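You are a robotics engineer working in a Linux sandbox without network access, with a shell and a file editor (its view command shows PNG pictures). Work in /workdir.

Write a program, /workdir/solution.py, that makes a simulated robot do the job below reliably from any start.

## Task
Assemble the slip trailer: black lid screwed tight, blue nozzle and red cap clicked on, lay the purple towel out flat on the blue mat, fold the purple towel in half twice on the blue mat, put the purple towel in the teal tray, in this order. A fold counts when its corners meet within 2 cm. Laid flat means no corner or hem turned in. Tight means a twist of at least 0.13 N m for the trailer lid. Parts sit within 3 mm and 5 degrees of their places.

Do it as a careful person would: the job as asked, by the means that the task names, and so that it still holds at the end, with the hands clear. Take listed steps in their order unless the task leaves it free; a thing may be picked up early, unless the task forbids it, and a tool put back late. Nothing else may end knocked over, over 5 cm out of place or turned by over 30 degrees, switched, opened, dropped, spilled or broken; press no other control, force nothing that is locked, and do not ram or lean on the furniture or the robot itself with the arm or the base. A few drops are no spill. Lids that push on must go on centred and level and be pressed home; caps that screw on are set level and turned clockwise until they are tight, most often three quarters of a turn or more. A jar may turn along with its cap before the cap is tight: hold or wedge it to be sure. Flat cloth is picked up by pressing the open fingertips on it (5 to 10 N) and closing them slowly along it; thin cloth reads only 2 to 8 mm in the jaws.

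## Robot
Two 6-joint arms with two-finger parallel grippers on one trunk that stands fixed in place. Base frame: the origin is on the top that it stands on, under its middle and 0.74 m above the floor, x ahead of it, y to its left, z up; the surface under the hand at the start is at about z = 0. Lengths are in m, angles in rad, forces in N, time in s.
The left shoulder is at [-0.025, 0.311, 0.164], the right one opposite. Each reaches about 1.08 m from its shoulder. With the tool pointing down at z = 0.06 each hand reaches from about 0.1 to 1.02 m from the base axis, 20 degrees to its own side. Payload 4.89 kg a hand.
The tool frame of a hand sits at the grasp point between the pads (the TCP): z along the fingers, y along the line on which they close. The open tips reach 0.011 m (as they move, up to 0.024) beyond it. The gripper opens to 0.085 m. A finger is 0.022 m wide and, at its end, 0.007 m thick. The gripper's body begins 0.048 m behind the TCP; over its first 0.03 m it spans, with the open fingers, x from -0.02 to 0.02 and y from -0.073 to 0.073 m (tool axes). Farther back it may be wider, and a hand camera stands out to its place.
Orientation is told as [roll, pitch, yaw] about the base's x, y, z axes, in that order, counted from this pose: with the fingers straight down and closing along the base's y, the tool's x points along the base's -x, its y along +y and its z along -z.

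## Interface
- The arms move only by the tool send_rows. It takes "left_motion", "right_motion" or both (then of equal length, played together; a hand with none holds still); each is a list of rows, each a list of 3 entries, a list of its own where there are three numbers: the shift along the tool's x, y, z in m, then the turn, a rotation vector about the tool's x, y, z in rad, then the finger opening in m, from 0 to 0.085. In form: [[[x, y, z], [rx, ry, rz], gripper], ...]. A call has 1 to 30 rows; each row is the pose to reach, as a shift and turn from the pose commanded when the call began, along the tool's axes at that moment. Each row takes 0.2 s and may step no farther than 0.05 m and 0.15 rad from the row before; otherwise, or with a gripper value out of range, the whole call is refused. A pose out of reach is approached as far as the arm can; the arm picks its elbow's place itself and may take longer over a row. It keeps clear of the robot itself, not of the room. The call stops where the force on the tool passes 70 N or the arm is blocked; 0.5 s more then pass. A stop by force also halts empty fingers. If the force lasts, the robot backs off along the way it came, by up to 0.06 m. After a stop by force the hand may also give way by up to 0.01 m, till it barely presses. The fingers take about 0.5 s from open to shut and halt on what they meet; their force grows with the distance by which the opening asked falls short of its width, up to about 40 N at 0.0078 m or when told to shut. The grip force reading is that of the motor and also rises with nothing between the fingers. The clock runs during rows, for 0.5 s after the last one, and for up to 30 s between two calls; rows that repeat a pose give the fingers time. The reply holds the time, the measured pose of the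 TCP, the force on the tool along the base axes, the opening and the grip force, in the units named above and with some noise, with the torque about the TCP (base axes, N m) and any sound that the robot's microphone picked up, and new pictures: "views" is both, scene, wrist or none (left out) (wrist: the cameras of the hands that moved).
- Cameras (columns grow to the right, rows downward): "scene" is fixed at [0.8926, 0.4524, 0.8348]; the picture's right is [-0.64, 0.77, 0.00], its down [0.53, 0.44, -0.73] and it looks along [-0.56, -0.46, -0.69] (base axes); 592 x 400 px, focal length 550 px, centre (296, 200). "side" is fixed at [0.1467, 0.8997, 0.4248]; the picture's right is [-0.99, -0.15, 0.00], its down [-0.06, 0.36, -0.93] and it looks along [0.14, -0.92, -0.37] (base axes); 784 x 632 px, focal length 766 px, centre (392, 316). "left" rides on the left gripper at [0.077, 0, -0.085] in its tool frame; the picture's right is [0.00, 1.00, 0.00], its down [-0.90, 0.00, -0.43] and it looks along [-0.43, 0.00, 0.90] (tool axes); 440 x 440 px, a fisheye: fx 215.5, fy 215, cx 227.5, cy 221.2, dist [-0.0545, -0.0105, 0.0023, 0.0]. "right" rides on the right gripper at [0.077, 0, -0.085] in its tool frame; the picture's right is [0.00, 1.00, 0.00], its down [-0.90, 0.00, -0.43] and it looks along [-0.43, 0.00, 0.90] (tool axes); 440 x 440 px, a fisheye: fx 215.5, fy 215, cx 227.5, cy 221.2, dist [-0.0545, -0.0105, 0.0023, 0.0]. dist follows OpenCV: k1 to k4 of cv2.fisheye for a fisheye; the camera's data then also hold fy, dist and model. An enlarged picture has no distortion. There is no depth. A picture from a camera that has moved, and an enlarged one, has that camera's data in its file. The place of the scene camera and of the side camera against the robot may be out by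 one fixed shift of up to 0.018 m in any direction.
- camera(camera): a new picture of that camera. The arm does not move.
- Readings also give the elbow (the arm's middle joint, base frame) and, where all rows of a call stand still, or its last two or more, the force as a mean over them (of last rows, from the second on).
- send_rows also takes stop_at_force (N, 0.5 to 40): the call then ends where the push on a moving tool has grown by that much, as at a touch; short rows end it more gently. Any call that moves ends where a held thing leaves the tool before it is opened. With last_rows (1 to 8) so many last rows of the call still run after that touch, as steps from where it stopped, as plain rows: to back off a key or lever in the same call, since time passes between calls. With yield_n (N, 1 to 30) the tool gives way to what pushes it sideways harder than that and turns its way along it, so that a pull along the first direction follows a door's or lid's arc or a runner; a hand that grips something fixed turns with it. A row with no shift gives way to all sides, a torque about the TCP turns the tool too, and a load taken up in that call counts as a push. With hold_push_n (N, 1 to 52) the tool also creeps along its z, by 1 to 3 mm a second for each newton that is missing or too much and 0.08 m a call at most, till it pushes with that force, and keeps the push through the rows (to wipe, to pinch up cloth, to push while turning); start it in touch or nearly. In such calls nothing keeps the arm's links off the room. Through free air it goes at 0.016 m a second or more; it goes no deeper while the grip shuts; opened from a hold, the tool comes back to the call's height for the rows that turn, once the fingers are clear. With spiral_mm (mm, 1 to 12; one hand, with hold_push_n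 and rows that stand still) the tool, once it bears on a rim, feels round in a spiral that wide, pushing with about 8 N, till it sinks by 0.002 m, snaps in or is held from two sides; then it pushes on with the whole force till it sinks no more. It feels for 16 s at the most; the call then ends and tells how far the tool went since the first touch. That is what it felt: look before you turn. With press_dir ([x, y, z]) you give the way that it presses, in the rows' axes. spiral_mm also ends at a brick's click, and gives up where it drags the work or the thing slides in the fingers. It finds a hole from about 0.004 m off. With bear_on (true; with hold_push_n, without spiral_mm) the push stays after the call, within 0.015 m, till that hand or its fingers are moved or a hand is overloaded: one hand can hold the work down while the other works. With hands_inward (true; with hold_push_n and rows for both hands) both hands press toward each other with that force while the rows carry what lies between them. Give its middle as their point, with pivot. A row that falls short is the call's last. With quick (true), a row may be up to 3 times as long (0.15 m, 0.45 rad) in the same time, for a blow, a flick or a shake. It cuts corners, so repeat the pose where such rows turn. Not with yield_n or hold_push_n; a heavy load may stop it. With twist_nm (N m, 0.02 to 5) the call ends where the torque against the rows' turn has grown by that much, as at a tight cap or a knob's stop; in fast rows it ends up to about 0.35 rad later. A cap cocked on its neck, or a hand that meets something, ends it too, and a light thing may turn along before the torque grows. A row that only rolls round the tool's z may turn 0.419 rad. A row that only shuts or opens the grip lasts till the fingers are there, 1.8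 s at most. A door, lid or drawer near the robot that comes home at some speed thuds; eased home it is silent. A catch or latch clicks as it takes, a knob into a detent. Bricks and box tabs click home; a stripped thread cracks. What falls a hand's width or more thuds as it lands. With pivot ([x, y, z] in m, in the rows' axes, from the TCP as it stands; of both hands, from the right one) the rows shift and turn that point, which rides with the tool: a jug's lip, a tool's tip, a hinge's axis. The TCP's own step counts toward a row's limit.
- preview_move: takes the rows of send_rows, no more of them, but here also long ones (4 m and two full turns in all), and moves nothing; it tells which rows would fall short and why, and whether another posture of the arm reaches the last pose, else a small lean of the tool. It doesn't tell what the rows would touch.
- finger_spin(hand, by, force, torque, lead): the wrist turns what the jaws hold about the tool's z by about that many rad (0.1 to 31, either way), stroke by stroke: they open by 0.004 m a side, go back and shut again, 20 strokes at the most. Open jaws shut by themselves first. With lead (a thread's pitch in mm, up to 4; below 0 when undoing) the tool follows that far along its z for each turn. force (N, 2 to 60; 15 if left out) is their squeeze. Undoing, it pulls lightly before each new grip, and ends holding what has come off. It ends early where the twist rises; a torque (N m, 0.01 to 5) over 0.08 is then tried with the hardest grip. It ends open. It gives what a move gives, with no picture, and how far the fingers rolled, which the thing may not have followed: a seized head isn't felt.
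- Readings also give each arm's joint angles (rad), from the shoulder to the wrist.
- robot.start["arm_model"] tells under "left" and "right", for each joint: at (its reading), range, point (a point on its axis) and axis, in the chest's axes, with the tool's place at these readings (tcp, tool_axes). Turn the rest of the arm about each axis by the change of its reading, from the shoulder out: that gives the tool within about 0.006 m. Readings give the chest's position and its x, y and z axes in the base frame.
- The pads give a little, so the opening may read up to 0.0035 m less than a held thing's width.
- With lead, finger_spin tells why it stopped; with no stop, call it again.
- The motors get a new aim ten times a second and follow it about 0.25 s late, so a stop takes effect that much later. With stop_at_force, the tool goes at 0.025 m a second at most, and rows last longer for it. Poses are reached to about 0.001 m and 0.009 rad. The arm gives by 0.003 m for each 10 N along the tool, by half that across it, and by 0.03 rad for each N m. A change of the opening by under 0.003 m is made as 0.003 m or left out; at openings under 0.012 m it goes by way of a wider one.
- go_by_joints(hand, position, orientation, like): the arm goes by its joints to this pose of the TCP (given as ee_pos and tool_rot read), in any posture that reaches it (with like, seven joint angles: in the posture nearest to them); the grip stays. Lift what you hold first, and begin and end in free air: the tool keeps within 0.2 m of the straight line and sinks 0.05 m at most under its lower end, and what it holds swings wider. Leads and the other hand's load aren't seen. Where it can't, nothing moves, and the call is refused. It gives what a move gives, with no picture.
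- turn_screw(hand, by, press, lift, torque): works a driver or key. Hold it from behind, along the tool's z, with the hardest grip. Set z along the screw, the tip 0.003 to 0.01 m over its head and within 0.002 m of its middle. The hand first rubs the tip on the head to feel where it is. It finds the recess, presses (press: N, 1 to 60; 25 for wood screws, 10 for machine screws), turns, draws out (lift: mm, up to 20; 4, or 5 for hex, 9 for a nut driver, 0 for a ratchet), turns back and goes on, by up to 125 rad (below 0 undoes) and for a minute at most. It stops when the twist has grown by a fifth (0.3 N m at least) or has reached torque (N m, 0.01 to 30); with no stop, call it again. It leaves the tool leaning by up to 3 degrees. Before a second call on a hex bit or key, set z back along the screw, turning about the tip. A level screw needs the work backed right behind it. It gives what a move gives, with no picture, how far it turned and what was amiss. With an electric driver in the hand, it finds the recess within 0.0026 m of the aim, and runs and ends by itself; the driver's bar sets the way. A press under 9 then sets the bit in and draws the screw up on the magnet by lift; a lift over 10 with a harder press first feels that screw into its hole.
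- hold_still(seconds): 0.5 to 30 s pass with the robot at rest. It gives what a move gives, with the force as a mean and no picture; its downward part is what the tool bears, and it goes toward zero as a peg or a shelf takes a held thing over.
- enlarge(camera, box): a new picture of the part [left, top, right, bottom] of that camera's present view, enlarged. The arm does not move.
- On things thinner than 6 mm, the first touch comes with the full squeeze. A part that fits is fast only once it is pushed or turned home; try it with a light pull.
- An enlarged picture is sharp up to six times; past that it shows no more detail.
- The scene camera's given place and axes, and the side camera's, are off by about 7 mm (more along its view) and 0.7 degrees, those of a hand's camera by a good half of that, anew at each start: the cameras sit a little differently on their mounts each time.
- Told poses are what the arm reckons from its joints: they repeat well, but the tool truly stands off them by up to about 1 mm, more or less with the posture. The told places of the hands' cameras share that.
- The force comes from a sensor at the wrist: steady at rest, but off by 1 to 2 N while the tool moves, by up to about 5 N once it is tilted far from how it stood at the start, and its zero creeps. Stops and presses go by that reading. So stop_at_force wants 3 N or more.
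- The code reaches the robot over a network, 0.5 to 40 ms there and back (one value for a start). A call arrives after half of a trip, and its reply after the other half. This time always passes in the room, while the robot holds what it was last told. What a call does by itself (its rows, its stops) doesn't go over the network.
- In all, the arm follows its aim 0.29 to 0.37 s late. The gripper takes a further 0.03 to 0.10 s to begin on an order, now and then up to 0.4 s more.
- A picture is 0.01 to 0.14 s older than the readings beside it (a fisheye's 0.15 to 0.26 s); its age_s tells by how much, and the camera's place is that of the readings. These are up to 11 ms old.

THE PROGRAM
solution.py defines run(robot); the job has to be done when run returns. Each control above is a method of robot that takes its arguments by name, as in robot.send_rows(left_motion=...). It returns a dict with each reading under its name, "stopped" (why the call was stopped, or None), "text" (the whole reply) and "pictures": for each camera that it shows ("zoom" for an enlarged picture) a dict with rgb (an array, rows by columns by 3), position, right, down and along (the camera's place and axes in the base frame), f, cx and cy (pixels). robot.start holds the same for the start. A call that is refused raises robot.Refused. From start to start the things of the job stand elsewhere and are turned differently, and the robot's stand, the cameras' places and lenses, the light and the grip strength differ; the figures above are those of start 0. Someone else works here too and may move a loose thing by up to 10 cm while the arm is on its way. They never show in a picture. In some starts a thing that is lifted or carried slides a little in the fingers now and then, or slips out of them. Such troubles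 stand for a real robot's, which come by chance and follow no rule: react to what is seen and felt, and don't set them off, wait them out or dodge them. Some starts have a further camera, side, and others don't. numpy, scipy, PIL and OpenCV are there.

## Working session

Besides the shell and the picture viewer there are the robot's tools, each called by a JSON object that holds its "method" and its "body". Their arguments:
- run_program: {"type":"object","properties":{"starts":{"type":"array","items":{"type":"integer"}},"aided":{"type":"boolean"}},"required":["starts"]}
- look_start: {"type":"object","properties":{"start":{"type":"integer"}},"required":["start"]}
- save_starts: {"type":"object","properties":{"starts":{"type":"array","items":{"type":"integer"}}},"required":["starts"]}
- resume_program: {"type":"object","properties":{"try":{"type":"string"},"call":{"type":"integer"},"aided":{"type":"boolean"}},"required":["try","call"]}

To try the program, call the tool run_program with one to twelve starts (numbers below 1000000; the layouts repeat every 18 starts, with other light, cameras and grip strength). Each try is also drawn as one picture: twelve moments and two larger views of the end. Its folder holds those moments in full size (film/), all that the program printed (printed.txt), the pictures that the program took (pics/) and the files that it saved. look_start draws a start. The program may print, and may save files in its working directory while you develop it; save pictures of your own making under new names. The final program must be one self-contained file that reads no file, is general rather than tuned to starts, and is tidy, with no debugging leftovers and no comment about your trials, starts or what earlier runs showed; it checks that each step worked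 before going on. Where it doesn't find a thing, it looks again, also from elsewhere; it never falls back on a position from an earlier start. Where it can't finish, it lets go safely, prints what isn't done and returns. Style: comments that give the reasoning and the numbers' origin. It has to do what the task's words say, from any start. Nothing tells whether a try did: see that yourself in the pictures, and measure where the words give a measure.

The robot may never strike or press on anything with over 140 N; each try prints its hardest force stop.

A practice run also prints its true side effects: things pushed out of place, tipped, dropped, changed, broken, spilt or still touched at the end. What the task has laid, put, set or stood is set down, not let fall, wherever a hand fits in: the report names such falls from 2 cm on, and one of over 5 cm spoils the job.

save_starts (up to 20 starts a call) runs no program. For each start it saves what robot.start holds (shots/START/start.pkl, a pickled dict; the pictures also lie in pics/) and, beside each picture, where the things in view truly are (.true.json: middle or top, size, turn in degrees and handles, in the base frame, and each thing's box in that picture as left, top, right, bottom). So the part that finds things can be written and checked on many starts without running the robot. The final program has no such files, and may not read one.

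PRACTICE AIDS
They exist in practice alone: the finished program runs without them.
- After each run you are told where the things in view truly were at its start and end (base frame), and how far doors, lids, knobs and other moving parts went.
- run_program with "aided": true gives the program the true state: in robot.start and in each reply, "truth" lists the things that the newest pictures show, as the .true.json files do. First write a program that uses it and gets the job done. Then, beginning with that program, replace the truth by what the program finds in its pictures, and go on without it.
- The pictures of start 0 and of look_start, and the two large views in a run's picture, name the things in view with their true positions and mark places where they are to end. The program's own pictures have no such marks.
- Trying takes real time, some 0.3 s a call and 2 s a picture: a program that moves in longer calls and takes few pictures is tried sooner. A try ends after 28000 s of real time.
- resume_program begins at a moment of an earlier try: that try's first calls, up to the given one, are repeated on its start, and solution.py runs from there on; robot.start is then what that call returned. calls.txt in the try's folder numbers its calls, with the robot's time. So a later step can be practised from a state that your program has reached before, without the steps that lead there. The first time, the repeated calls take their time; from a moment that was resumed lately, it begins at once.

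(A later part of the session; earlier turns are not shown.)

```bash
cd /workdir && cat fin/i_towel.py
```

```text
# ---------------------------------------------------------------------------------------------
# Laying the towel out, folding it, and putting it in the tray
# ---------------------------------------------------------------------------------------------

# In the second fold the outer layer goes round the inner one, which costs it some 27 mm of length:
# more than the 20 mm allowed. So the first fold sets the upper layer about 11 mm along the crease,
# by jaws turned a little off the middle line, and the lower and the upper corners share the loss.
FOLD_TWIST = 0.12
FOLD_INSET = 0.014  # half a finger's width and 3 mm: the pads are just within the hem
FOLD_ASIDE = {LEFT: 0.003, RIGHT: 0.0055}  # the towel is out of square; its crease lies this far left
FLAP = 0.0445  # of cloth, gathered in jaws opened to 56 mm; let go, it unrolls ahead of the tips
SCOOP_ROLL = 0.4  # the outer finger then reaches under all four layers
MAX_STAGGER = 0.02  # as the task allows
TRAY_WALL = 0.1086  # from the tray's middle to a hem that touches its long wall

# The near and the left side of the folded towel. The bends take and add a few millimetres.
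FOLDED_ONCE = (TOWEL_LENGTH / 2 - 0.003, TOWEL_WIDTH)
ON_MAT = (TOWEL_LENGTH / 2 - 0.003, TOWEL_WIDTH / 2 + 0.002)
IN_TRAY = (TOWEL_WIDTH / 2 + 0.006, TOWEL_LENGTH / 2)


class Towel(Cloth):
    def put_away(self):
        self.put_in_tray(self.fold_second(self.fold_first(self.lay_out())))

    # -- laying it out --

    def find(self):
        """The towel's outline: on the mat, or else wherever a search turns it up."""
        with contextlib.suppress(Trouble):
            return self.look(LEFT, self.table.mat.centre, 0.4)
        self.park(LEFT)
        for view in self.table.search_views():
            with contextlib.suppress(Trouble):
                return self.outline(view)
        raise Trouble("the towel is nowhere to be seen")

    def fetch(self, point):
        """Bring the towel back to the mat, by a spot near its middle where the hand has room."""
        table = self.table
        self.park(LEFT)
        heap = self.look(RIGHT, point, 0.3, layers=4)
        obstacles, options = table.obstacles(), []
        for share, rim, yaw in itertools.product((0, 0.35, 0.7), thinned(heap.points, 12), YAWS[::3]):
            pinch = ridge_at(heap.centre + share * (rim - heap.centre), yaw)
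            room = table.room(pinch.pose(0.012), pinch.gap, obstacles)
            if room > 0:
                options.append((share + 0.05 * table.joint_travel(pinch.pose(0)) - 10 * min(room, 0.03), pinch))
        if not options:
            raise DeadEnd("the towel lies where the hand cannot get at it")
        self.pinch({RIGHT: best_first(options)[0]}, top=0.05)
        self.to_height([RIGHT], 0.53)
        self.swing(RIGHT, Pose(self.origin + vec(-0.03, -0.15, 0.53), down()))
        self.to_height([RIGHT], 0.37)
        self.lay([RIGHT], vec(0.03, 0.25, 0), 0.03, seconds=4, brush=0.5)
        self.release([RIGHT])
        self.park(RIGHT)

    def first_tip(self):
        """The tip to begin with: at the far left, where the left hand gets at it best. Of a folded
        towel it is the top layer's corner, and jaws opened to 28 mm gather that layer alone."""
        heap = self.find()
        if self.table.mat.outside(heap.centre) > -0.05:
            self.fetch(heap.centre)
            heap = self.find()
        if abs(heap.sides - 2 * ON_MAT).max() < 0.03:
            _, near, far, _ = self.look(LEFT, heap.centre, 0.26, layers=4).corners
            ahead = unit(far - near)
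            corner, back = self.stagger(LEFT, far, ahead, 4 * LAYER)
            return corner - back * ahead, unit(ahead + left_of(ahead)), 0.028
        offsets = heap.points - heap.centre
        folded = heap.area > 0.85 * np.prod(Rectangle.around(heap.points)[3:])
        return *heap.tip(norm(offsets) + 0.3 * offsets @ toward(0.5)), 0.028 if folded else 0.04

    def take_tip(self, hand, tip, pointing, gap=0.04):
        """Pinch the cloth a finger's width short of a tip. If that is curled or narrow and the
        fingers come up with less than a doubled layer (4 mm), they try again farther in."""
        depths, top = ((0.02, 0.028, 0.04), 0.04) if hand == LEFT else ((0.022, 0.035, 0.05), 0.015)
        for depth in depths:
            spot = tip - depth * pointing
            yaw = reachable_yaw(hand, spot, heading(pointing))
            with contextlib.suppress(Trouble):
                self.pinch({hand: ridge_at(spot, yaw, gap)}, top)
                say('TRIED', hand, depth, gap, self.arms.gap(hand))
                if self.arms.gap(hand) > 0.003:
                    return
            self.release([hand])
            self.hover(hand, tip - 0.03 * pointing, 0.3, yaw)
            outline = self.outline(self.eyes.wide(hand), LAYER)
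            tip, pointing = outline.tip(outline.points @ pointing - 0.5 * norm(outline.points - tip))
            say('RETIP', tip, pointing)
        raise Trouble(f"the {hand} hand gets no hold of the towel")

    def trail(self):
        """Let the towel hang from the left hand and draw it out over the mat. Return the tip that
        then trails behind, and where it points."""
        arms, origin = self.arms, self.origin
        high = origin + vec(-0.06, 0.03, 0.52)
        self.swing(LEFT, upright_at(LEFT, high, arm_joints(LEFT, arms.pose(LEFT))[5]))
        self.swing(LEFT, Pose(origin + vec(0, -0.15, 0.52), down(math.pi / 2)))
        self.to_height([LEFT], 0.47)
        start = arms.pose(LEFT)
        self.sweep({LEFT: lambda s: Pose(start.p + vec(0, 0.39 * s, -0.36 * s**1.2), start.R)}, 4)
        arms.travel(RIGHT, Pose(origin + vec(0, -0.16, 0.25), down(-math.pi / 2)), 0.04)
        return self.outline(self.eyes.wide(RIGHT)).farthest_from(arms.pose(LEFT).p)

    def lay_diagonal(self):
        """Lay the towel down, folded along the diagonal between the hands, and free the right hand."""
        arms, origin = self.arms, self.origin
        self.carry({LEFT: Pose(origin + vec(0.17, 0.22, 0.3), down(math.pi / 2)),
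                    RIGHT: Pose(origin + vec(0.17, -0.215, 0.3), down(-math.pi / 2))})
        self.to_height(HANDS, 0.235)
        self.to_height(HANDS, 0.035, -0.24 * X, seconds=3)
        self.release([RIGHT])
        arms.travel(RIGHT, Pose(origin + vec(0.05, -0.08, 0.25), down(-0.5)), 0.04)
        return self.eyes.wide(RIGHT)

    def take_peak(self, outline):
        """The right hand takes the corner that shares a long side with the left hand's."""
        held = flat(self.arms.pose(LEFT).p) + 0.02 * Y
        expected = held + TOWEL_LENGTH / DIAGONAL * vec(TOWEL_WIDTH, -TOWEL_LENGTH, 0)
        near = norm(outline.points - expected) < 0.08
        if not near.any():
            raise Trouble("the towel shows no third corner")
        peak, _ = outline.tip(np.where(near, outline.points @ toward(-0.2), -1))
        hem = unit(peak - held)
        say('PEAK', peak, expected, norm(peak - held))
        # A ridge along the hem springs flat again when it is let go.
        spot = peak - 0.014 * hem - 0.006 * left_of(hem)
        self.pinch({RIGHT: Pinch(spot, left_of(hem), heading(hem), layers=1)})

    def take_long_side(self):
        """Get the two corners of a long side into the hands.

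        Whatever point the towel hangs by, its lowest point is a corner. If that lies a whole
        diagonal away, less the cloth in the jaws and what the drape takes, the hand has a corner
        too. If not, it starts anew with the one found. Laid down by its diagonal, the towel shows
        its two other corners as peaks. It only falls open if it is lifted by the upper one; where
        that is the left one, the hand starts anew with it, which turns the two about."""
        tip = self.first_tip()
        for _ in range(6):
            say('TIP', tip)
            self.take_tip(LEFT, *tip)
            tip = self.trail()
            say('TRAIL', tip, norm(tip[0] - tips_of(self.arms.pose(LEFT))))
            if norm(tip[0] - tips_of(self.arms.pose(LEFT))) > DIAGONAL - 0.075:
                self.take_tip(RIGHT, *tip)
                view = self.lay_diagonal()
                outline = self.outline(view, LAYER)
                say('HEM', upper_hem(view, outline)[1] - outline.centre[1])
                if upper_hem(view, outline)[1] > outline.centre[1] - 0.02:
                    return self.take_peak(outline)
                tip = outline.tip(outline.points @ toward(0.35))
            else:
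                self.to_height([LEFT], 0.04, 0.03 * Y)
            self.release([LEFT])
            self.park(RIGHT)
        raise Trouble("no corner of the towel was found")

    def lay_out(self):
        self.table.heap = []  # no longer a thing to keep clear of
        self.park(RIGHT)
        self.take_long_side()
        middle = vec(self.table.mat.x - 0.125, self.origin[1] + 0.01, 0.34)
        self.carry({LEFT: Pose(middle + 0.176 * Y + 0.012 * X, down(math.pi / 4)),
                    RIGHT: Pose(middle - 0.176 * Y, down(-math.pi / 2))})
        self.to_height(HANDS, 0.29)
        self.lay(HANDS, 0.3 * X, 0.022, brush=0.45)
        self.release(HANDS)
        return self.check_flat()

    def spread(self, hand, point, pointing):
        """A hard pinch can leave a corner rolled up like a cone. Fingers that open on it undo that."""
        arms, across = self.arms, left_of(pointing)
        above = Pinch(point + 0.012 * across, across, heading(pointing), 0.024).pose(0.03)
        arms.travel(hand, above, 0.024)
        arms.settle(hand, above, 0.001)
        arms.touch(hand, 0.04)
        arms.send({hand: [(arms.pose(hand), gap) for gap in (0.024, 0.024, *np.arange(0.03, 0.061, 0.006), 0.06)]},
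                  hold_push_n=8)
        arms.shift([hand], 0.1 * UP, seconds=1.2)

    def check_flat(self):
        for depth in (0.022, 0.04, 0.03, 0.055, None):
            self.park(RIGHT)
            outline = self.look(LEFT, vec(self.table.mat.x + 0.06, self.origin[1], 0), 0.38)
            angles, tips = [], []
            for corner in outline.corners:
                view, near = self.corner_view(LEFT, corner, LAYER / 2)
                outward = unit(corner - outline.centre)
                tip, first, second = near.hems(near.points @ outward, 0.02)
                angles.append(math.degrees(math.acos(first @ second)))
                tips.append((flat(view.on_level(view.project(tip + LAYER / 2 * UP), 0.025)), -unit(first + second)))
            say('ANGLES', np.round(angles), outline.blunt)
            worst = int(np.argmin(angles))
            if angles[worst] > (72 if depth == 0.022 else 62) or depth is None:
                break
            hand = LEFT if worst in (1, 2) else RIGHT
            self.park(LEFT if hand == RIGHT else RIGHT)
            tip, pointing = tips[worst]
            self.spread(hand, tip - depth * pointing, pointing)
        if min(angles) <= 62 or max(angles) > 115 or outline.area < 0.098:
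            raise Trouble("the towel does not lie flat")
        return outline

    # -- folding --

    def fold_first(self, outline):
        """Lift the towel by both ends of its short middle line, so that it folds itself as it
        hangs, and lay it down again toward the right."""
        near, far = (outline.corners[k:k + 2].mean(axis=0) for k in (0, 2))
        along, mat = unit(far - near), self.table.mat
        spots = {LEFT: near + FOLD_INSET * along, RIGHT: far - FOLD_INSET * along}
        self.pinch({hand: ridge_at(spots[hand] + FOLD_ASIDE[hand] * Y, heading(along) + FOLD_TWIST, 0.048)
                    for hand in HANDS})
        HOOK('pinched')
        self.to_height(HANDS, 0.235)
        HOOK('hung')
        # Where both arms reach it at ease, and where it is on the mat after either fold.
        place = vec(mat.x - 0.033, np.clip(mat.y - 0.06, -0.03, 0.11), 0)
        half = norm(spots[RIGHT] - spots[LEFT]) / 2 * X
        self.carry({RIGHT: Pose(place + vec(0, 0.16, 0.225) + half, down()),
                    LEFT: Pose(place + vec(0, 0.16, 0.225) - half, down())})
        self.lay(HANDS, -0.26 * Y, 0.011, roll=1.0)
        self.release(HANDS)
        self.park(RIGHT)
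        return self.check_first_fold(self.look(LEFT, place + 0.03 * Y, 0.33, layers=2))

    def fold_second(self, outline):
        """Take both layers at the near end with both hands and turn them over onto the far end."""
        arms, (crease, corner, far, _) = self.arms, outline.corners
        ahead, hem = unit(far - corner), unit(crease - corner)
        self.hover(LEFT, corner + 0.04 * ahead, 0.26, -math.pi / 2)
        corner = self.corner_view(LEFT, corner, LAYER)[1].extent(corner, -ahead, left_of(ahead))
        far = self.corner_view(LEFT, far, LAYER)[1].extent(far, ahead, left_of(ahead))
        say('REACH', corner, far)
        ahead = unit(far - corner)
        across = -left_of(ahead)
        spots = {LEFT: corner + 0.025 * across, RIGHT: outline.corners[1] + 0.172 * hem}
        self.pinch({hand: Pinch(spots[hand] - 0.004 * ahead, -ahead, heading(side * across), 0.056, 0.12, 2)
                    for hand, side in ((LEFT, 1), (RIGHT, -1))}, top=0.026)

        def turning(hand, start, s):
            foot = flat(tips_of(start))
            span = TOWEL_WIDTH - FLAP - (foot + spots[hand] - 2 * corner) @ ahead
            place = (foot + (ahead * span - 0.003 * across) * (1 - math.cos(math.pi * s)) / 2
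                     + UP * (0.006 + 0.032 * s + 0.42 * span * math.sin(math.pi * s)))
            return with_tips_at(place, leaning(ahead, 1.02 * s) @ start.R)

        HOOK('gripped')
        say('FLIP', [(tips_of(arms.pose(hand)) - corner) @ ahead for hand in HANDS], ahead)
        self.sweep({hand: functools.partial(turning, hand, arms.pose(hand)) for hand in HANDS}, 6)
        HOOK('flipped')
        arms.send({hand: [(raised(arms.pose(hand), 0.006), 0.03)] * 2 for hand in HANDS})
        arms.shift(HANDS, 0.07 * ahead + 0.03 * UP, seconds=2)
        arms.shift(HANDS, 0.1 * UP)
        self.check_free(HANDS)
        self.park(RIGHT)
        return self.check_second_fold(self.look(LEFT, far + 0.06 * across - 0.04 * ahead, 0.26, layers=4))

    # -- into the tray --

    def find_tray(self):
        self.park(RIGHT)
        if not self.table.note_tray(self.eyes.wide(RIGHT)):
            if not any(map(self.table.note_tray, self.table.search_views())):
                raise Trouble("the tray is nowhere to be seen")

    def lift_folded(self, corners):
        """Hang the folded towel by the side where its four hems lie, so that the layers cannot slide
        on each other. Return how far it hangs down."""
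        arms, (_, near, far, crease) = self.arms, corners
        outward = left_of(unit(far - near))
        spot = far - 0.074 * unit(far - near)
        scoop = Pinch(spot + 0.007 * outward, outward, heading(outward) - math.pi / 2, 0.072, SCOOP_ROLL, 4)
        self.pinch({RIGHT: scoop}, top=0.034)
        start = arms.pose(RIGHT)
        length = norm(far - crease) - (spot - tips_of(start)) @ outward
        self.sweep({RIGHT: lambda s: Pose(start.p - outward * (length - 0.03) * s
                                          + UP * (length + 0.02) * math.sin(s * math.pi / 2), start.R)}, 3)
        say('LIFTED', arms.gap(RIGHT), arms.reply['right_finger_force'])
        self.to_height([RIGHT], length + self.table.trailer_top + 0.06 + TIPS)
        return length

    def carry_folded(self, place, yaw):
        """Take the hanging towel, level, to where its lower end will land on `place`."""
        start = self.arms.pose(RIGHT)
        goal = with_tips_at(place + tips_of(start)[2] * UP, leaning(toward(yaw), SCOOP_ROLL) @ down(yaw - math.pi / 2))
        self.swing(RIGHT, goal)

    def lay_folded(self, length, yaw):
        arms, axis = self.arms, toward(yaw)
        self.to_height([RIGHT], length + 0.04 + TIPS)
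        self.lay([RIGHT], (length + 0.008) * axis, 0.04, seconds=4.4, brush=0.4)
        # The finger that lies on the towel stays where it is.
        pose, opening = arms.pose(RIGHT), leaning(axis, SCOOP_ROLL) @ axis
        arms.send({RIGHT: [(Pose(pose.p + opening * (gap - 0.02) / 2, pose.R), gap) for gap in (0.035, 0.05, 0.065, 0.08, 0.08)]})
        arms.shift([RIGHT], 0.12 * UP + 0.03 * axis)
        self.check_free([RIGHT])

    def square_up(self, corner, stagger):
        """Slide the towel against the tray's wall, like a stack of paper. The wall holds back the
        layers that stand out, till the top one is only 8 mm behind them; any more lifts its corner."""
        arms, tray = self.arms, self.table.tray
        axis, ahead = toward(tray.yaw), toward(tray.yaw - math.pi / 2)
        run = TRAY_WALL - (corner - tray.centre) @ ahead + stagger - 0.008
        above = ridge_at(corner - 0.055 * axis - 0.04 * ahead, heading(ahead), 0.07).pose(0.05)
        arms.travel(RIGHT, above, 0.07)
        arms.settle(RIGHT, above, 0.001)
        arms.touch(RIGHT, 0.045)
        start = arms.pose(RIGHT)
        runs = (0, *np.linspace(0, run, np.clip(round(run / 0.005), 2, 20) + 1), run)
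        say('SLIDE', run, stagger)
        arms.send({RIGHT: [(Pose(start.p + part * ahead, start.R), 0.07) for part in runs]}, hold_push_n=6)
        arms.send({RIGHT: [(raised(arms.pose(RIGHT), lift), 0.07) for lift in (0.01, 0.025, 0.05)]})

    def put_in_tray(self, outline):
        table = self.table
        self.park(LEFT)
        self.find_tray()
        length = self.lift_folded(outline.corners)
        for last in (False, True):  # the tray may have been moved meanwhile
            axis = toward(table.tray.yaw)
            self.carry_folded(table.tray.corner(-1, 0) + 0.021 * axis - 0.01 * left_of(axis), table.tray.yaw)
            if not last:
                table.note_tray(self.eyes.wide(RIGHT))
        say('CARRIED', self.arms.gap(RIGHT))
        if self.arms.gap(RIGHT) < 0.01:  # four layers read 11 mm or more
            raise Trouble("a layer of the towel has slipped out of the fingers")
        self.lay_folded(length, table.tray.yaw)
        corner, stagger = self.check_tray()
        for enough in (0.012, 0.016, 0.018):
            if stagger > enough:
                self.square_up(corner, stagger)
                corner, stagger = self.check_tray()
        if stagger > MAX_STAGGER:
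            raise Trouble("the corners do not meet in the tray")
        self.park(RIGHT)

    # -- the checks --

    def check_first_fold(self, outline):
        if not outline.is_oblong(*FOLDED_ONCE):
            raise Trouble("the corners of the first fold do not meet")
        return outline

    def check_second_fold(self, outline):
        _, near, far, _ = outline.corners
        if (not outline.is_oblong(*ON_MAT)
                or self.stagger(LEFT, far, unit(far - near), 4 * LAYER)[1] > MAX_STAGGER):
            raise Trouble("the corners of the second fold do not meet")
        return outline

    def check_tray(self):
        """Check that the towel lies folded in the tray; return its open corner and the stagger there."""
        table = self.table
        self.hover(RIGHT, table.tray.centre + 0.06 * toward(table.tray.yaw), 0.3)
        view = self.eyes.wide(RIGHT)
        table.note_tray(view)
        outline = self.outline(view, 3.5 * LAYER)
        HOOK('in tray', outline)
        say('TRAYCHK', table.tray, table.tray.outside(outline.points).max(), outline.centre - table.tray.centre)
        if table.tray.outside(outline.points).max() > 0.01:  # a hem that leans on the wall seems 5 mm out
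            raise Trouble("the towel does not lie within the tray")
        if not outline.is_oblong(*IN_TRAY, slack=0.025):
            raise Trouble("the towel has not kept its folds in the tray")
        _, _, left, right = outline.corners
        return self.stagger(RIGHT, right, unit(right - left), 4 * LAYER + TRAY_FLOOR)
```

```bash
cd /workdir && cat fin/y_survey.py && cat mkfinal.py && cat exp/full.py
```

```text
def survey(table):
    """Find the mat, calibrate both cameras on its edges, and note what stands where."""
    arms, eyes = table.arms, table.eyes
    arms.travel(RIGHT, PARKED[RIGHT], OPEN)
    views = [table.find_mat(LEFT)]
    for along, across, height, yaw in ((0.4, -0.4, 0.25, 1.5), (0.1, 0.3, 0.15, 1.5), (0.5, -0.3, 0.17, -1.5)):
        arms.travel(LEFT, Pose(table.mat.corner(along, across) + height * UP, down(yaw)), height=0.15)
        views.append(eyes.wide(LEFT))
    table.calibrate(LEFT, views)
    overview = View(views[0].picture, eyes.mount[LEFT])
    table.note_heap(overview)
    arms.travel(LEFT, PARKED[LEFT])

    # The right hand does the fine work, so it also sees one corner from close by, from three sides.
    corner = table.mat.corner(1, -1)
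    ahead = heading(corner - SHOULDER)
    views = []
    for yaw in (ahead + 2.0, ahead, ahead - 2.0):
        arms.travel(RIGHT, Pose(corner + 0.06 * toward(yaw) + 0.15 * UP, down(yaw)), height=0.15)
        views += [eyes.wide(RIGHT), eyes.close(RIGHT, corner, 0.08, wait=False)]
    high = list(itertools.islice(table.search_views(), 1))
    table.calibrate(RIGHT, views + high)
    for view in (overview, View(high[0].picture, eyes.mount[RIGHT])):
        table.note_tray(view)
        for shape in (BOTTLE, LID, NOZZLE, CAP):
            for place in table.sightings(view, shape)[:1]:
                table.parts[shape] = shape.standing(*place[:2])


def persist(step, recover, tries):
    """Do a step. After a mishap, get the hands clear and begin it anew; pass the last one on."""
    for tries_left in reversed(range(tries)):
        try:
            return step()
        except DeadEnd:
            raise
        except Exception as mishap:  # a refused call or a senseless picture counts as one too
            print(f"Mishap: {mishap}.")
            say('TROUBLE', mishap, '' if isinstance(mishap, Trouble) else traceback.format_exc()[-600:])
            with contextlib.suppress(Trouble):
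                recover()
            if not tries_left:
                raise


def run(robot):
    arms = Arms(robot)
    table = Table(arms, Eyes(arms))
    assembly, towel = Assembly(table), Towel(table)

    steps = [("find the things", lambda: survey(table), arms.wait, 3),
             ("screw the lid on", lambda: assembly.add(LID), assembly.free_hand, 6),
             ("click the nozzle on", lambda: assembly.add(NOZZLE), assembly.free_hand, 6),
             ("click the cap on", lambda: assembly.add(CAP), assembly.free_hand, 6),
             ("make room for the towel", assembly.make_room, assembly.free_hand, 3),
             ("lay the towel out, fold it twice and put it in the tray", towel.put_away, towel.let_go, 8)]
    for done, (_, *step) in enumerate(steps):
        try:
            persist(*step)
        except Exception as reason:
            print(f"Not done ({reason}):", "; ".join(name for name, *_ in steps[done:]))
            return
    print("Done.")
# builds the self-contained program from fin/ (strips the development calls)
import glob,re,ast,sys
src=''.join(open(f).read() for f in sorted(glob.glob('/workdir/fin/[a-y]_*.py')))
src=re.sub(r'(?m)^\s*(say|HOOK)\(.*\)\n','',src) if 0 else ''.join(l for l in src.splitlines(True) if not re.match(r'\s*(say|HOOK)\(',l))
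src=re.sub(r"V\.get\('\w+', (-?[\d.]+)\) \* 1e-3",lambda m:'%g'%(float(m[1])/1000),src)
src=re.sub(r"V\.get\('\w+', (-?[\d.]+)\)",r'\1',src)
ast.parse(src); open(sys.argv[1] if len(sys.argv)>1 else '/workdir/solution.py','w').write(src.rstrip('\n')+'\n')
print(len(src.splitlines()),'lines',[w for w in('say(','V.get','HOOK','INJECT','traceback') if w in src])
# the final run() under observation; plan: {"vary":{...},"towel":1 (skip the assembly)}
V={}
import random
_run=run
def ol(o): return dict(c=o.corners[:,:2].round(4).tolist(),sides=o.sides.round(4).tolist(),blunt=o.blunt.round(4).tolist(),area=round(o.area,4))
def run(robot):
    r=Spy(robot); plan=claim(); rng=random.Random(os.getpid()*7919+time.time()); out=open('res.txt','w'); R={}; G=globals(); cyc=[0]
    def note(W,tag,o):
        if 'purple towel' in r.truth:
            C,t=rel(r,tag); R[tag]=dict(C=C.tolist(),open=t['lies_open'],top=t['top_z'],n=r.n,t=W.arms.reply['time'],o=ol(o))
        else: R[tag+'_o']=ol(o)
    def wrap(cls,name,f):
        old=getattr(cls,name); setattr(cls,name,lambda s,*a,**k:f(old,s,*a,**k))
    def checked(tag):
        def f(old,W,o):
            note(W,tag,o)
            if tag=='tray': R['yaw']=W.table.tray.yaw-math.pi/2
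            if plan.get('fail')==tag and cyc[0]<=plan.get('nfail',1): raise Trouble('forced '+tag)
            res=old(W,o); r.tag=dict(f1='f2',f2='tray',tray='end')[tag]; return res
        return f
    wrap(Towel,'check_first_fold',checked('f1')); wrap(Towel,'check_second_fold',checked('f2'))
    def flat_(old,W): o=old(W); note(W,'flat',o); r.tag='f1'; return o
    wrap(Towel,'lay_out',flat_)
    def tk(old,W,hand,tip,*a):
        old(W,hand,tip,*a); say('TOOK',hand,W.arms.gap(hand))
    wrap(Towel,'take_tip',tk)
    def stag(old,W,*a): s=old(W,*a); R['st_'+r.tag]=round(1e3*s[1],1); R.setdefault('sts',[]).append((r.tag,round(1e3*s[1],1))); return s
    wrap(Towel,'stagger',stag)
    def away(old,W):
        WW.append(W); R.clear(); V.clear(); V.update({k:rng.choice(v) for k,v in plan.get('vary',{}).items()}); V.update(plan.get('set',{})); G.update({k:v for k,v in V.items() if k.isupper()}); R.update(cycle=cyc[0],V={k:V[k] for k in plan.get('vary',{})},n0=r.n,t0=W.arms.reply['time']); say('CYCLE',cyc[0],V); cyc[0]+=1; r.tag='flat'
        try:
            old(W)
            if cyc[0]<plan.get('n',1): raise Trouble('again')
        except Exception as t: R['err']='%s@%d %s'%(r.tag,r.n,t); raise
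        finally: print(json.dumps(R),file=out,flush=True)
    wrap(Towel,'put_away',away)
    def add(old,A,shape):
        r.tag=shape.name
        if plan.get('towel'): A.table.trailer_top=0.124; return
        old(A,shape); say('ADDED',shape.name,r.n,A.arms.reply['time'])
    wrap(Assembly,'add',add)
    if plan.get('towel'): Assembly.make_room=lambda s:None
    WW=[]
    def sq(old,W,*a):
        old(W,*a)
        if plan.get('fail')=='tray' and cyc[0]<=1: raise Trouble('forced tray')
    wrap(Towel,'square_up',sq)
    def hook(tag,o=None):
        if tag=='in tray':
            W=WW[-1]; note(W,'tray',o); R['yaw']=W.table.tray.yaw-math.pi/2
            if 'tray' in R: R.setdefault('trays',[]).append(R['tray'])
        if plan.get('fail')==tag and cyc[0]<=plan.get('nfail',1): raise Trouble('forced '+tag)
    G['HOOK']=hook
    sv=survey
    def surv(T): sv(T); say('SURVEY',T.mat,T.tray,{s.name:p.centre for s,p in T.parts.items()},T.eyes.mount)
    G['survey']=surv
    if plan.get('tries'):
        ps=persist; G['persist']=lambda a,b,n:ps(a,b,min(n,plan['tries']) if n==8 else n)
    _run(r)
```

```bash
cd /workdir && cp -r fin fin_ctx15 && ls -d tries/* 2>/dev/null | tail -3; ls; cat an_tray.py | head -30
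```

```text
__pycache__
an_carry.py
an_cling.py
an_cyc.py
an_f1.py
an_flat.py
an_flip.py
an_gap.py
an_hook.py
an_post.py
an_redo.py
an_tray.py
b.sh
exp
fin
fin_ctx11
fin_ctx12
fin_ctx13
fin_ctx14
fin_ctx15
fin_ctx8
fin_ctx9
last.sh
layouts.py
lg.sh
lib.py
lint.py
mkfinal.py
mont.py
off.py
pics
py
q.sh
runs
shots
sol_base1.py
solution.py
src
start0
sum.sh
topmap.py
v
import sys,json
from an_cyc import *
for R in rows(*sys.argv[1:]):
    s='%d.%d t%d'%(R['start'],R['cycle'],R['trails'])+' '.join(' %s=%s'%kv for kv in R['V'].items())
    if 'flat' in R: s+=' o%.2f'%R['flat']['open']
    st=[v for t,v in R.get('sts',[]) if t=='tray']
    if 'f2' in R: s+=' mat %s/%s=%.0f st%s'%(f(R['f2r'][:,0]),f(R['f2r'][:,1]),R['f2x'],R.get('st_f2'))
    g=re.findall(r'CARRIED ([\d.]+)',R['log']); s+=' g%d'%(1e4*float(g[0])) if g else ''
    runs=re.findall(r'SLIDE ([\d.-]+)',R['log'])
    for k,t in enumerate(R.get('trays',[])):
        D,C,B,A=R['idx']; yaw=R['yaw']; G=1e3*np.array(t['C']); M=np.array([[np.cos(yaw),np.sin(yaw)],[-np.sin(yaw),np.cos(yaw)]]); r=(G[[B,C,D]]-G[A])[:,:2]@M.T
        s+=' | %s/%s z%d=%.0f st%s'%(f(r[:,0]),f(r[:,1]),G[:,2].max(),np.linalg.norm(G[:,None,:2]-G[None,:,:2],axis=-1).max(),st[k] if k<len(st) else '-')
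        if k<len(runs): s+=' >%d'%round(1e3*float(runs[k]))
    print(s,R.get('err','')[:60])
```

```bash
cd /workdir && cat an_cyc.py && cat > /tmp/fl.py <<'E'
import json,glob,numpy as np,re
rows=[]
for f in sorted(glob.glob('/workdir/runs/0[6-9]*/res.txt')):
    for l in open(f):
        try: R=json.loads(l)
        except: continue
        if 'flat' in R and 'o' in R['flat']:
            rows.append((f.split('/')[-2],R))
print(len(rows))
A=[]
for n,R in rows:
    o=R['flat']['o']; s=np.array(o['sides'])
    A.append((min(s[0],s[2]),max(s[0],s[2]),min(s[1],s[3]),max(s[1],s[3]),o['area'],max(o['blunt']),R['flat']['open'],n,R['cycle'],R.get('err','')[:50]))
A.sort()
for a in A[:22]: print(a)
print()
for a in sorted(A,key=lambda a:a[2])[:12]: print(a)
print()
for a in sorted(A,key=lambda a:a[6])[:12]: print(a)
B=np.array([a[:7] for a in A]); print(np.percentile(B,[1,5,50,95,99],axis=0).round(4))
E
python3 /tmp/fl.py
```

```text
import sys,glob,json,re,ast,numpy as np
def rows(*runs):
    out=[]
    for run in runs:
      for d in sorted(glob.glob(f'/workdir/runs/{run}_start*'),key=lambda s:int(s.split('start')[-1])):
        try: Rs=[json.loads(l) for l in open(d+'/res.txt')]
        except OSError: continue
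        logs=open(d+'/log.txt').read().split('CYCLE ')[1:]
        for R,L in zip(Rs,logs):
            R['run']=d.split('/')[-1]; R['start']=int(d.split('start')[-1]); R['log']=L; R['trails']=L.count('TRAIL')
            g=re.findall(r'GAPS (\[.*\])',L); R['gaps']=ast.literal_eval(g[0]) if g else None
            g=re.findall(r'LIFTED ([\d.]+)',L); R['lift']=float(g[0]) if g else None
            if 'flat' in R:
                F=np.array(R['flat']['C']); O=np.array(R['flat']['o']['c']); i=[int(np.argmin(np.linalg.norm(F[:,:2]-c,axis=1))) for c in O]; R['idx']=i
                T=F[i]; al=(T[2:].mean(0)-T[:2].mean(0))[:2]; al/=np.linalg.norm(al); R['skew']=500*((T[1]-T[0])[:2]@al+(T[2]-T[3])[:2]@al)
                D,C,B,A=i
                if 'hung' in R:
                    H=1e3*np.array(R['hung']['C']); R['hang']=np.array([H[D,2]-H[C,2],H[A,2]-H[B,2]])
                    P=np.array(R['pinched']['p']); R['bias']=1e3*np.array([P[0,1]-T[:2,1].mean(),P[1,1]-T[2:,1].mean()])
                if 'f1' in R:
                    G=1e3*np.array(R['f1']['C']); R['far']=(G[B]-G[A])[:2]; R['near']=(G[C]-G[D])[:2]; R['s']=(R['far'][0]+R['near'][0])/2
                for tag,yaw in (('f2',0),('tray',R.get('yaw',0))):
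                    if tag in R:
                        G=1e3*np.array(R[tag]['C'])[:,:2]; M=np.array([[np.cos(yaw),np.sin(yaw)],[-np.sin(yaw),np.cos(yaw)]])
                        R[tag+'r']=(G[[B,C,D]]-G[A])@M.T; R[tag+'x']=np.linalg.norm(G[:,None]-G[None],axis=-1).max()
            out.append(R)
    return out
f=lambda a:','.join('%d'%round(x) for x in np.ravel(a))
def reg(Rs,y,keys,name):
    Rs=[R for R in Rs if y(R) is not None]
    if len(Rs)<len(keys)+3: return
    get=lambda R,k:R['V'][k] if k in R['V'] else R[k]
    Xm=np.array([[get(R,k) for k in keys] for R in Rs],float); mu=Xm.mean(0); Xm=np.column_stack([np.ones(len(Rs)),Xm-mu]); Y=np.array([y(R) for R in Rs]); w=np.ones(len(Y))
    for _ in range(20):
        b=np.linalg.lstsq(Xm*w[:,None],Y*w,rcond=None)[0]; r=Y-Xm@b; sd=1.48*np.median(abs(r))+.3; w=1/np.sqrt(1+(r/(2*sd))**2)
    se=sd*np.sqrt(np.diag(np.linalg.pinv(Xm.T@Xm)))
    print(name,'n',len(Y),'mean %.1f sd %.1f |'%(b[0],sd),' '.join('%s %.2f±%.2f'%(k,x,e) for k,x,e in zip(keys,b[1:],se[1:])))
if __name__=='__main__':
    for R in rows(*sys.argv[1:]):
        s='%2d.%d %s t%d'%(R['start'],R['cycle'],','.join(str(v) for v in R['V'].values()),R['trails'])
        if R.get('st_f2') is not None: s+=' st%s,%s'%(R['st_f2'],R.get('st_tray'))
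        if 'flat' in R: s+=' i%s o%.2f k%d'%(''.join(map(str,R['idx'])),R['flat']['open'],R['skew'])
        if 'hang' in R: s+=' b%s h%s'%(f(R['bias']),f(R['hang']))
        if 'f1' in R: s+=' |g%s s%d ov%s'%(f(np.array(R['gaps'] or [0])*1e4),round(R['s']),f([R['near'][1],R['far'][1]]))
        for t in('f2','tray'):
            if t in R: s+=' |%s/%s=%.0f'%(f(R[t+'r'][:,0]),f(R[t+'r'][:,1]),R[t+'x'])
        if R['lift']: s+=' L%d'%(R['lift']*1e4)
        print(s.replace('0.','.') if 0 else s,R.get('err',''))
254
(np.float64(0.3622), np.float64(0.396), np.float64(0.263), np.float64(0.2744), 0.1013, 0.0144, 0.94, '084_start158', 3, 'f2@372 the corners of the second fold do not meet')
(np.float64(0.3672), np.float64(0.3962), np.float64(0.2624), np.float64(0.2782), 0.1027, 0.0123, 0.95, '090_start233', 1, 'f2@337 the corners of the second fold do not meet')
(np.float64(0.3676), np.float64(0.3962), np.float64(0.2492), np.float64(0.2803), 0.1006, 0.0207, 0.94, '060_start0', 2, '')
(np.float64(0.3695), np.float64(0.3922), np.float64(0.2591), np.float64(0.2766), 0.1016, 0.0137, 0.97, '083_start147', 3, 'f2@461 the corners of the second fold do not meet')
(np.float64(0.3743), np.float64(0.3971), np.float64(0.2542), np.float64(0.2818), 0.1027, 0.0164, 0.95, '062_start49', 2, '')
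(np.float64(0.3746), np.float64(0.3931), np.float64(0.2627), np.float64(0.2791), 0.1037, 0.0162, 0.97, '084_start161', 1, '')
(np.float64(0.3763), np.float64(0.3947), np.float64(0.2614), np.float64(0.2776), 0.103, 0.0059, 0.96, '083_start151', 3, 'f1@472 the corners of the first fold do not meet')
(np.float64(0.3771), np.float64(0.3944), np.float64(0.2664), np.float64(0.2768), 0.1045, 0.0155, 0.97, '083_start144', 1, '')
(np.float64(0.3771), np.float64(0.3972), np.float64(0.2514), np.float64(0.2822), 0.1024, 0.011, 0.95, '062_start37', 0, '')
(np.float64(0.3785), np.float64(0.3904), np.float64(0.2674), np.float64(0.2751), 0.104, 0.0131, 0.97, '060_start10', 0, '')
(np.float64(0.3785), np.float64(0.393), np.float64(0.2712), np.float64(0.2713), 0.1044, 0.0108, 0.97, '084_start167', 1, '')
(np.float64(0.3791), np.float64(0.3953), np.float64(0.2696), np.float64(0.2699), 0.1042, 0.0094, 0.98, '077_start118', 1, 'end@376 again')
(np.float64(0.3792), np.float64(0.3925), np.float64(0.2648), np.float64(0.2758), 0.1038, 0.0141, 0.97, '085_start176', 0, '')
(np.float64(0.3796), np.float64(0.3953), np.float64(0.2647), np.float64(0.2764), 0.1046, 0.0113, 0.96, '062_start39', 2, '')
(np.float64(0.3798), np.float64(0.3955), np.float64(0.2667), np.float64(0.272), 0.1044, 0.0107, 0.97, '083_start149', 1, '')
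(np.float64(0.3801), np.float64(0.3951), np.float64(0.2604), np.float64(0.2772), 0.1048, 0.0124, 0.98, '061_start17', 1, '')
(np.float64(0.3803), np.float64(0.395), np.float64(0.2649), np.float64(0.2726), 0.1042, 0.0099, 0.97, '083_start155', 1, '')
(np.float64(0.3805), np.float64(0.394), np.float64(0.2667), np.float64(0.2716), 0.1041, 0.0112, 0.96, '088_start223', 1, 'tray@380 the towel does not lie within the tray')
(np.float64(0.3805), np.float64(0.3958), np.float64(0.2679), np.float64(0.2737), 0.105, 0.0091, 0.99, '083_start156', 1, '')
(np.float64(0.3806), np.float64(0.3938), np.float64(0.2676), np.float64(0.2717), 0.1042, 0.0115, 0.97, '077_start109', 2, '')
(np.float64(0.3806), np.float64(0.3955), np.float64(0.2682), np.float64(0.2732), 0.105, 0.0118, 0.97, '084_start163', 2, '')
(np.float64(0.3816), np.float64(0.3907), np.float64(0.2665), np.float64(0.2762), 0.1044, 0.0131, 0.96, '083_start146', 0, 'f2@137 forced')

(np.float64(0.3834), np.float64(0.3971), np.float64(0.2398), np.float64(0.2672), 0.0994, 0.0104, 0.93, '088_start229', 1, '')
(np.float64(0.3867), np.float64(0.3937), np.float64(0.2419), np.float64(0.2785), 0.1017, 0.0104, 0.94, '090_start239', 0, 'tray@179 forced tray')
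(np.float64(0.3676), np.float64(0.3962), np.float64(0.2492), np.float64(0.2803), 0.1006, 0.0207, 0.94, '060_start0', 2, '')
(np.float64(0.3771), np.float64(0.3972), np.float64(0.2514), np.float64(0.2822), 0.1024, 0.011, 0.95, '062_start37', 0, '')
(np.float64(0.3828), np.float64(0.3948), np.float64(0.2527), np.float64(0.2834), 0.1034, 0.0105, 0.96, '084_start171', 3, '')
(np.float64(0.3743), np.float64(0.3971), np.float64(0.2542), np.float64(0.2818), 0.1027, 0.0164, 0.95, '062_start49', 2, '')
(np.float64(0.3858), np.float64(0.3942), np.float64(0.2573), np.float64(0.2783), 0.103, 0.0093, 0.95, '075_start82', 0, '')
(np.float64(0.3867), np.float64(0.3918), np.float64(0.2575), np.float64(0.2701), 0.1018, 0.0101, 0.95, '084_start165', 0, 'f1@109 forced f1')
(np.float64(0.3695), np.float64(0.3922), np.float64(0.2591), np.float64(0.2766), 0.1016, 0.0137, 0.97, '083_start147', 3, 'f2@461 the corners of the second fold do not meet')
(np.float64(0.3801), np.float64(0.3951), np.float64(0.2604), np.float64(0.2772), 0.1048, 0.0124, 0.98, '061_start17', 1, '')
(np.float64(0.3837), np.float64(0.3918), np.float64(0.2611), np.float64(0.2731), 0.1035, 0.0154, 0.96, '060_start6', 0, 'f1@116 a move ended early (out of reach)')
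(np.float64(0.387), np.float64(0.3896), np.float64(0.2613), np.float64(0.2738), 0.1032, 0.0122, 0.97, '076_start100', 0, '')

(np.float64(0.3834), np.float64(0.3971), np.float64(0.2398), np.float64(0.2672), 0.0994, 0.0104, 0.93, '088_start229', 1, '')
(np.float64(0.3622), np.float64(0.396), np.float64(0.263), np.float64(0.2744), 0.1013, 0.0144, 0.94, '084_start158', 3, 'f2@372 the corners of the second fold do not meet')
(np.float64(0.3676), np.float64(0.3962), np.float64(0.2492), np.float64(0.2803), 0.1006, 0.0207, 0.94, '060_start0', 2, '')
(np.float64(0.3867), np.float64(0.3937), np.float64(0.2419), np.float64(0.2785), 0.1017, 0.0104, 0.94, '090_start239', 0, 'tray@179 forced tray')
(np.float64(0.3672), np.float64(0.3962), np.float64(0.2624), np.float64(0.2782), 0.1027, 0.0123, 0.95, '090_start233', 1, 'f2@337 the corners of the second fold do not meet')
(np.float64(0.3743), np.float64(0.3971), np.float64(0.2542), np.float64(0.2818), 0.1027, 0.0164, 0.95, '062_start49', 2, '')
(np.float64(0.3771), np.float64(0.3972), np.float64(0.2514), np.float64(0.2822), 0.1024, 0.011, 0.95, '062_start37', 0, '')
(np.float64(0.3858), np.float64(0.3942), np.float64(0.2573), np.float64(0.2783), 0.103, 0.0093, 0.95, '075_start82', 0, '')
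(np.float64(0.3861), np.float64(0.3949), np.float64(0.2645), np.float64(0.2653), 0.1035, 0.0105, 0.95, '088_start223', 2, '')
(np.float64(0.3867), np.float64(0.3918), np.float64(0.2575), np.float64(0.2701), 0.1018, 0.0101, 0.95, '084_start165', 0, 'f1@109 forced f1')
(np.float64(0.3763), np.float64(0.3947), np.float64(0.2614), np.float64(0.2776), 0.103, 0.0059, 0.96, '083_start151', 3, 'f1@472 the corners of the first fold do not meet')
(np.float64(0.3796), np.float64(0.3953), np.float64(0.2647), np.float64(0.2764), 0.1046, 0.0113, 0.96, '062_start39', 2, '')
[[0.3686 0.3896 0.2504 0.2673 0.1015 0.0064 0.94  ]
 [0.3795 0.3901 0.2615 0.2689 0.1032 0.0078 0.96  ]
 [0.3873 0.393  0.2669 0.2725 0.105  0.01   0.98  ]
 [0.3914 0.3957 0.2705 0.2782 0.1064 0.0131 0.99  ]
 [0.3925 0.3971 0.272  0.2814 0.1069 0.0168 1.    ]]
```

```bash
cd /workdir; cat fin/a_geometry.py | head -60; cat b.sh
```

```text
import contextlib
import functools
import itertools
import math
import re
from collections import namedtuple

import cv2
import numpy as np
from scipy.optimize import least_squares
from scipy.spatial.transform import Rotation


class Trouble(Exception):
    """A step cannot be finished; the text says why."""


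class OutOfReach(Trouble):
    """No way was found to a pose, and nothing has moved."""


class DeadEnd(Exception):
    """Any further move would do harm."""


# ---------------------------------------------------------------------------------------------
# Geometry
# ---------------------------------------------------------------------------------------------

X, Y, UP = np.eye(3)
FINGERS_DOWN = np.diag([-1.0, 1.0, -1.0])  # the tool's axes at roll = pitch = yaw = 0
Pose = namedtuple("Pose", "p R")  # place of the TCP; the tool's axes as columns


def vec(*numbers):
    return np.array(numbers, float)


def norm(v):
    return np.linalg.norm(v, axis=-1)


def unit(v):
    return v / norm(v)[..., None]


def flat(v):
    return v * vec(1, 1, 0)


def left_of(v):
    return np.cross(UP, v)


def heading(v):
    return math.atan2(v[1], v[0])


def toward(angle):
    return vec(math.cos(angle), math.sin(angle), 0)
#!/bin/bash
# b.sh EXPFILE ['JSON variants']: library + dev harness + experiment -> solution.py
cd /workdir; cat fin/[a-y]_*.py fin/dev.py $1 > solution.py; cat fin/[a-y]_*.py fin/dev.py > lib.py; rm -rf exp/claimed; mkdir exp/claimed; echo "${2:-[0]}" > exp/queue.json; python3 -m py_compile solution.py; date
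```

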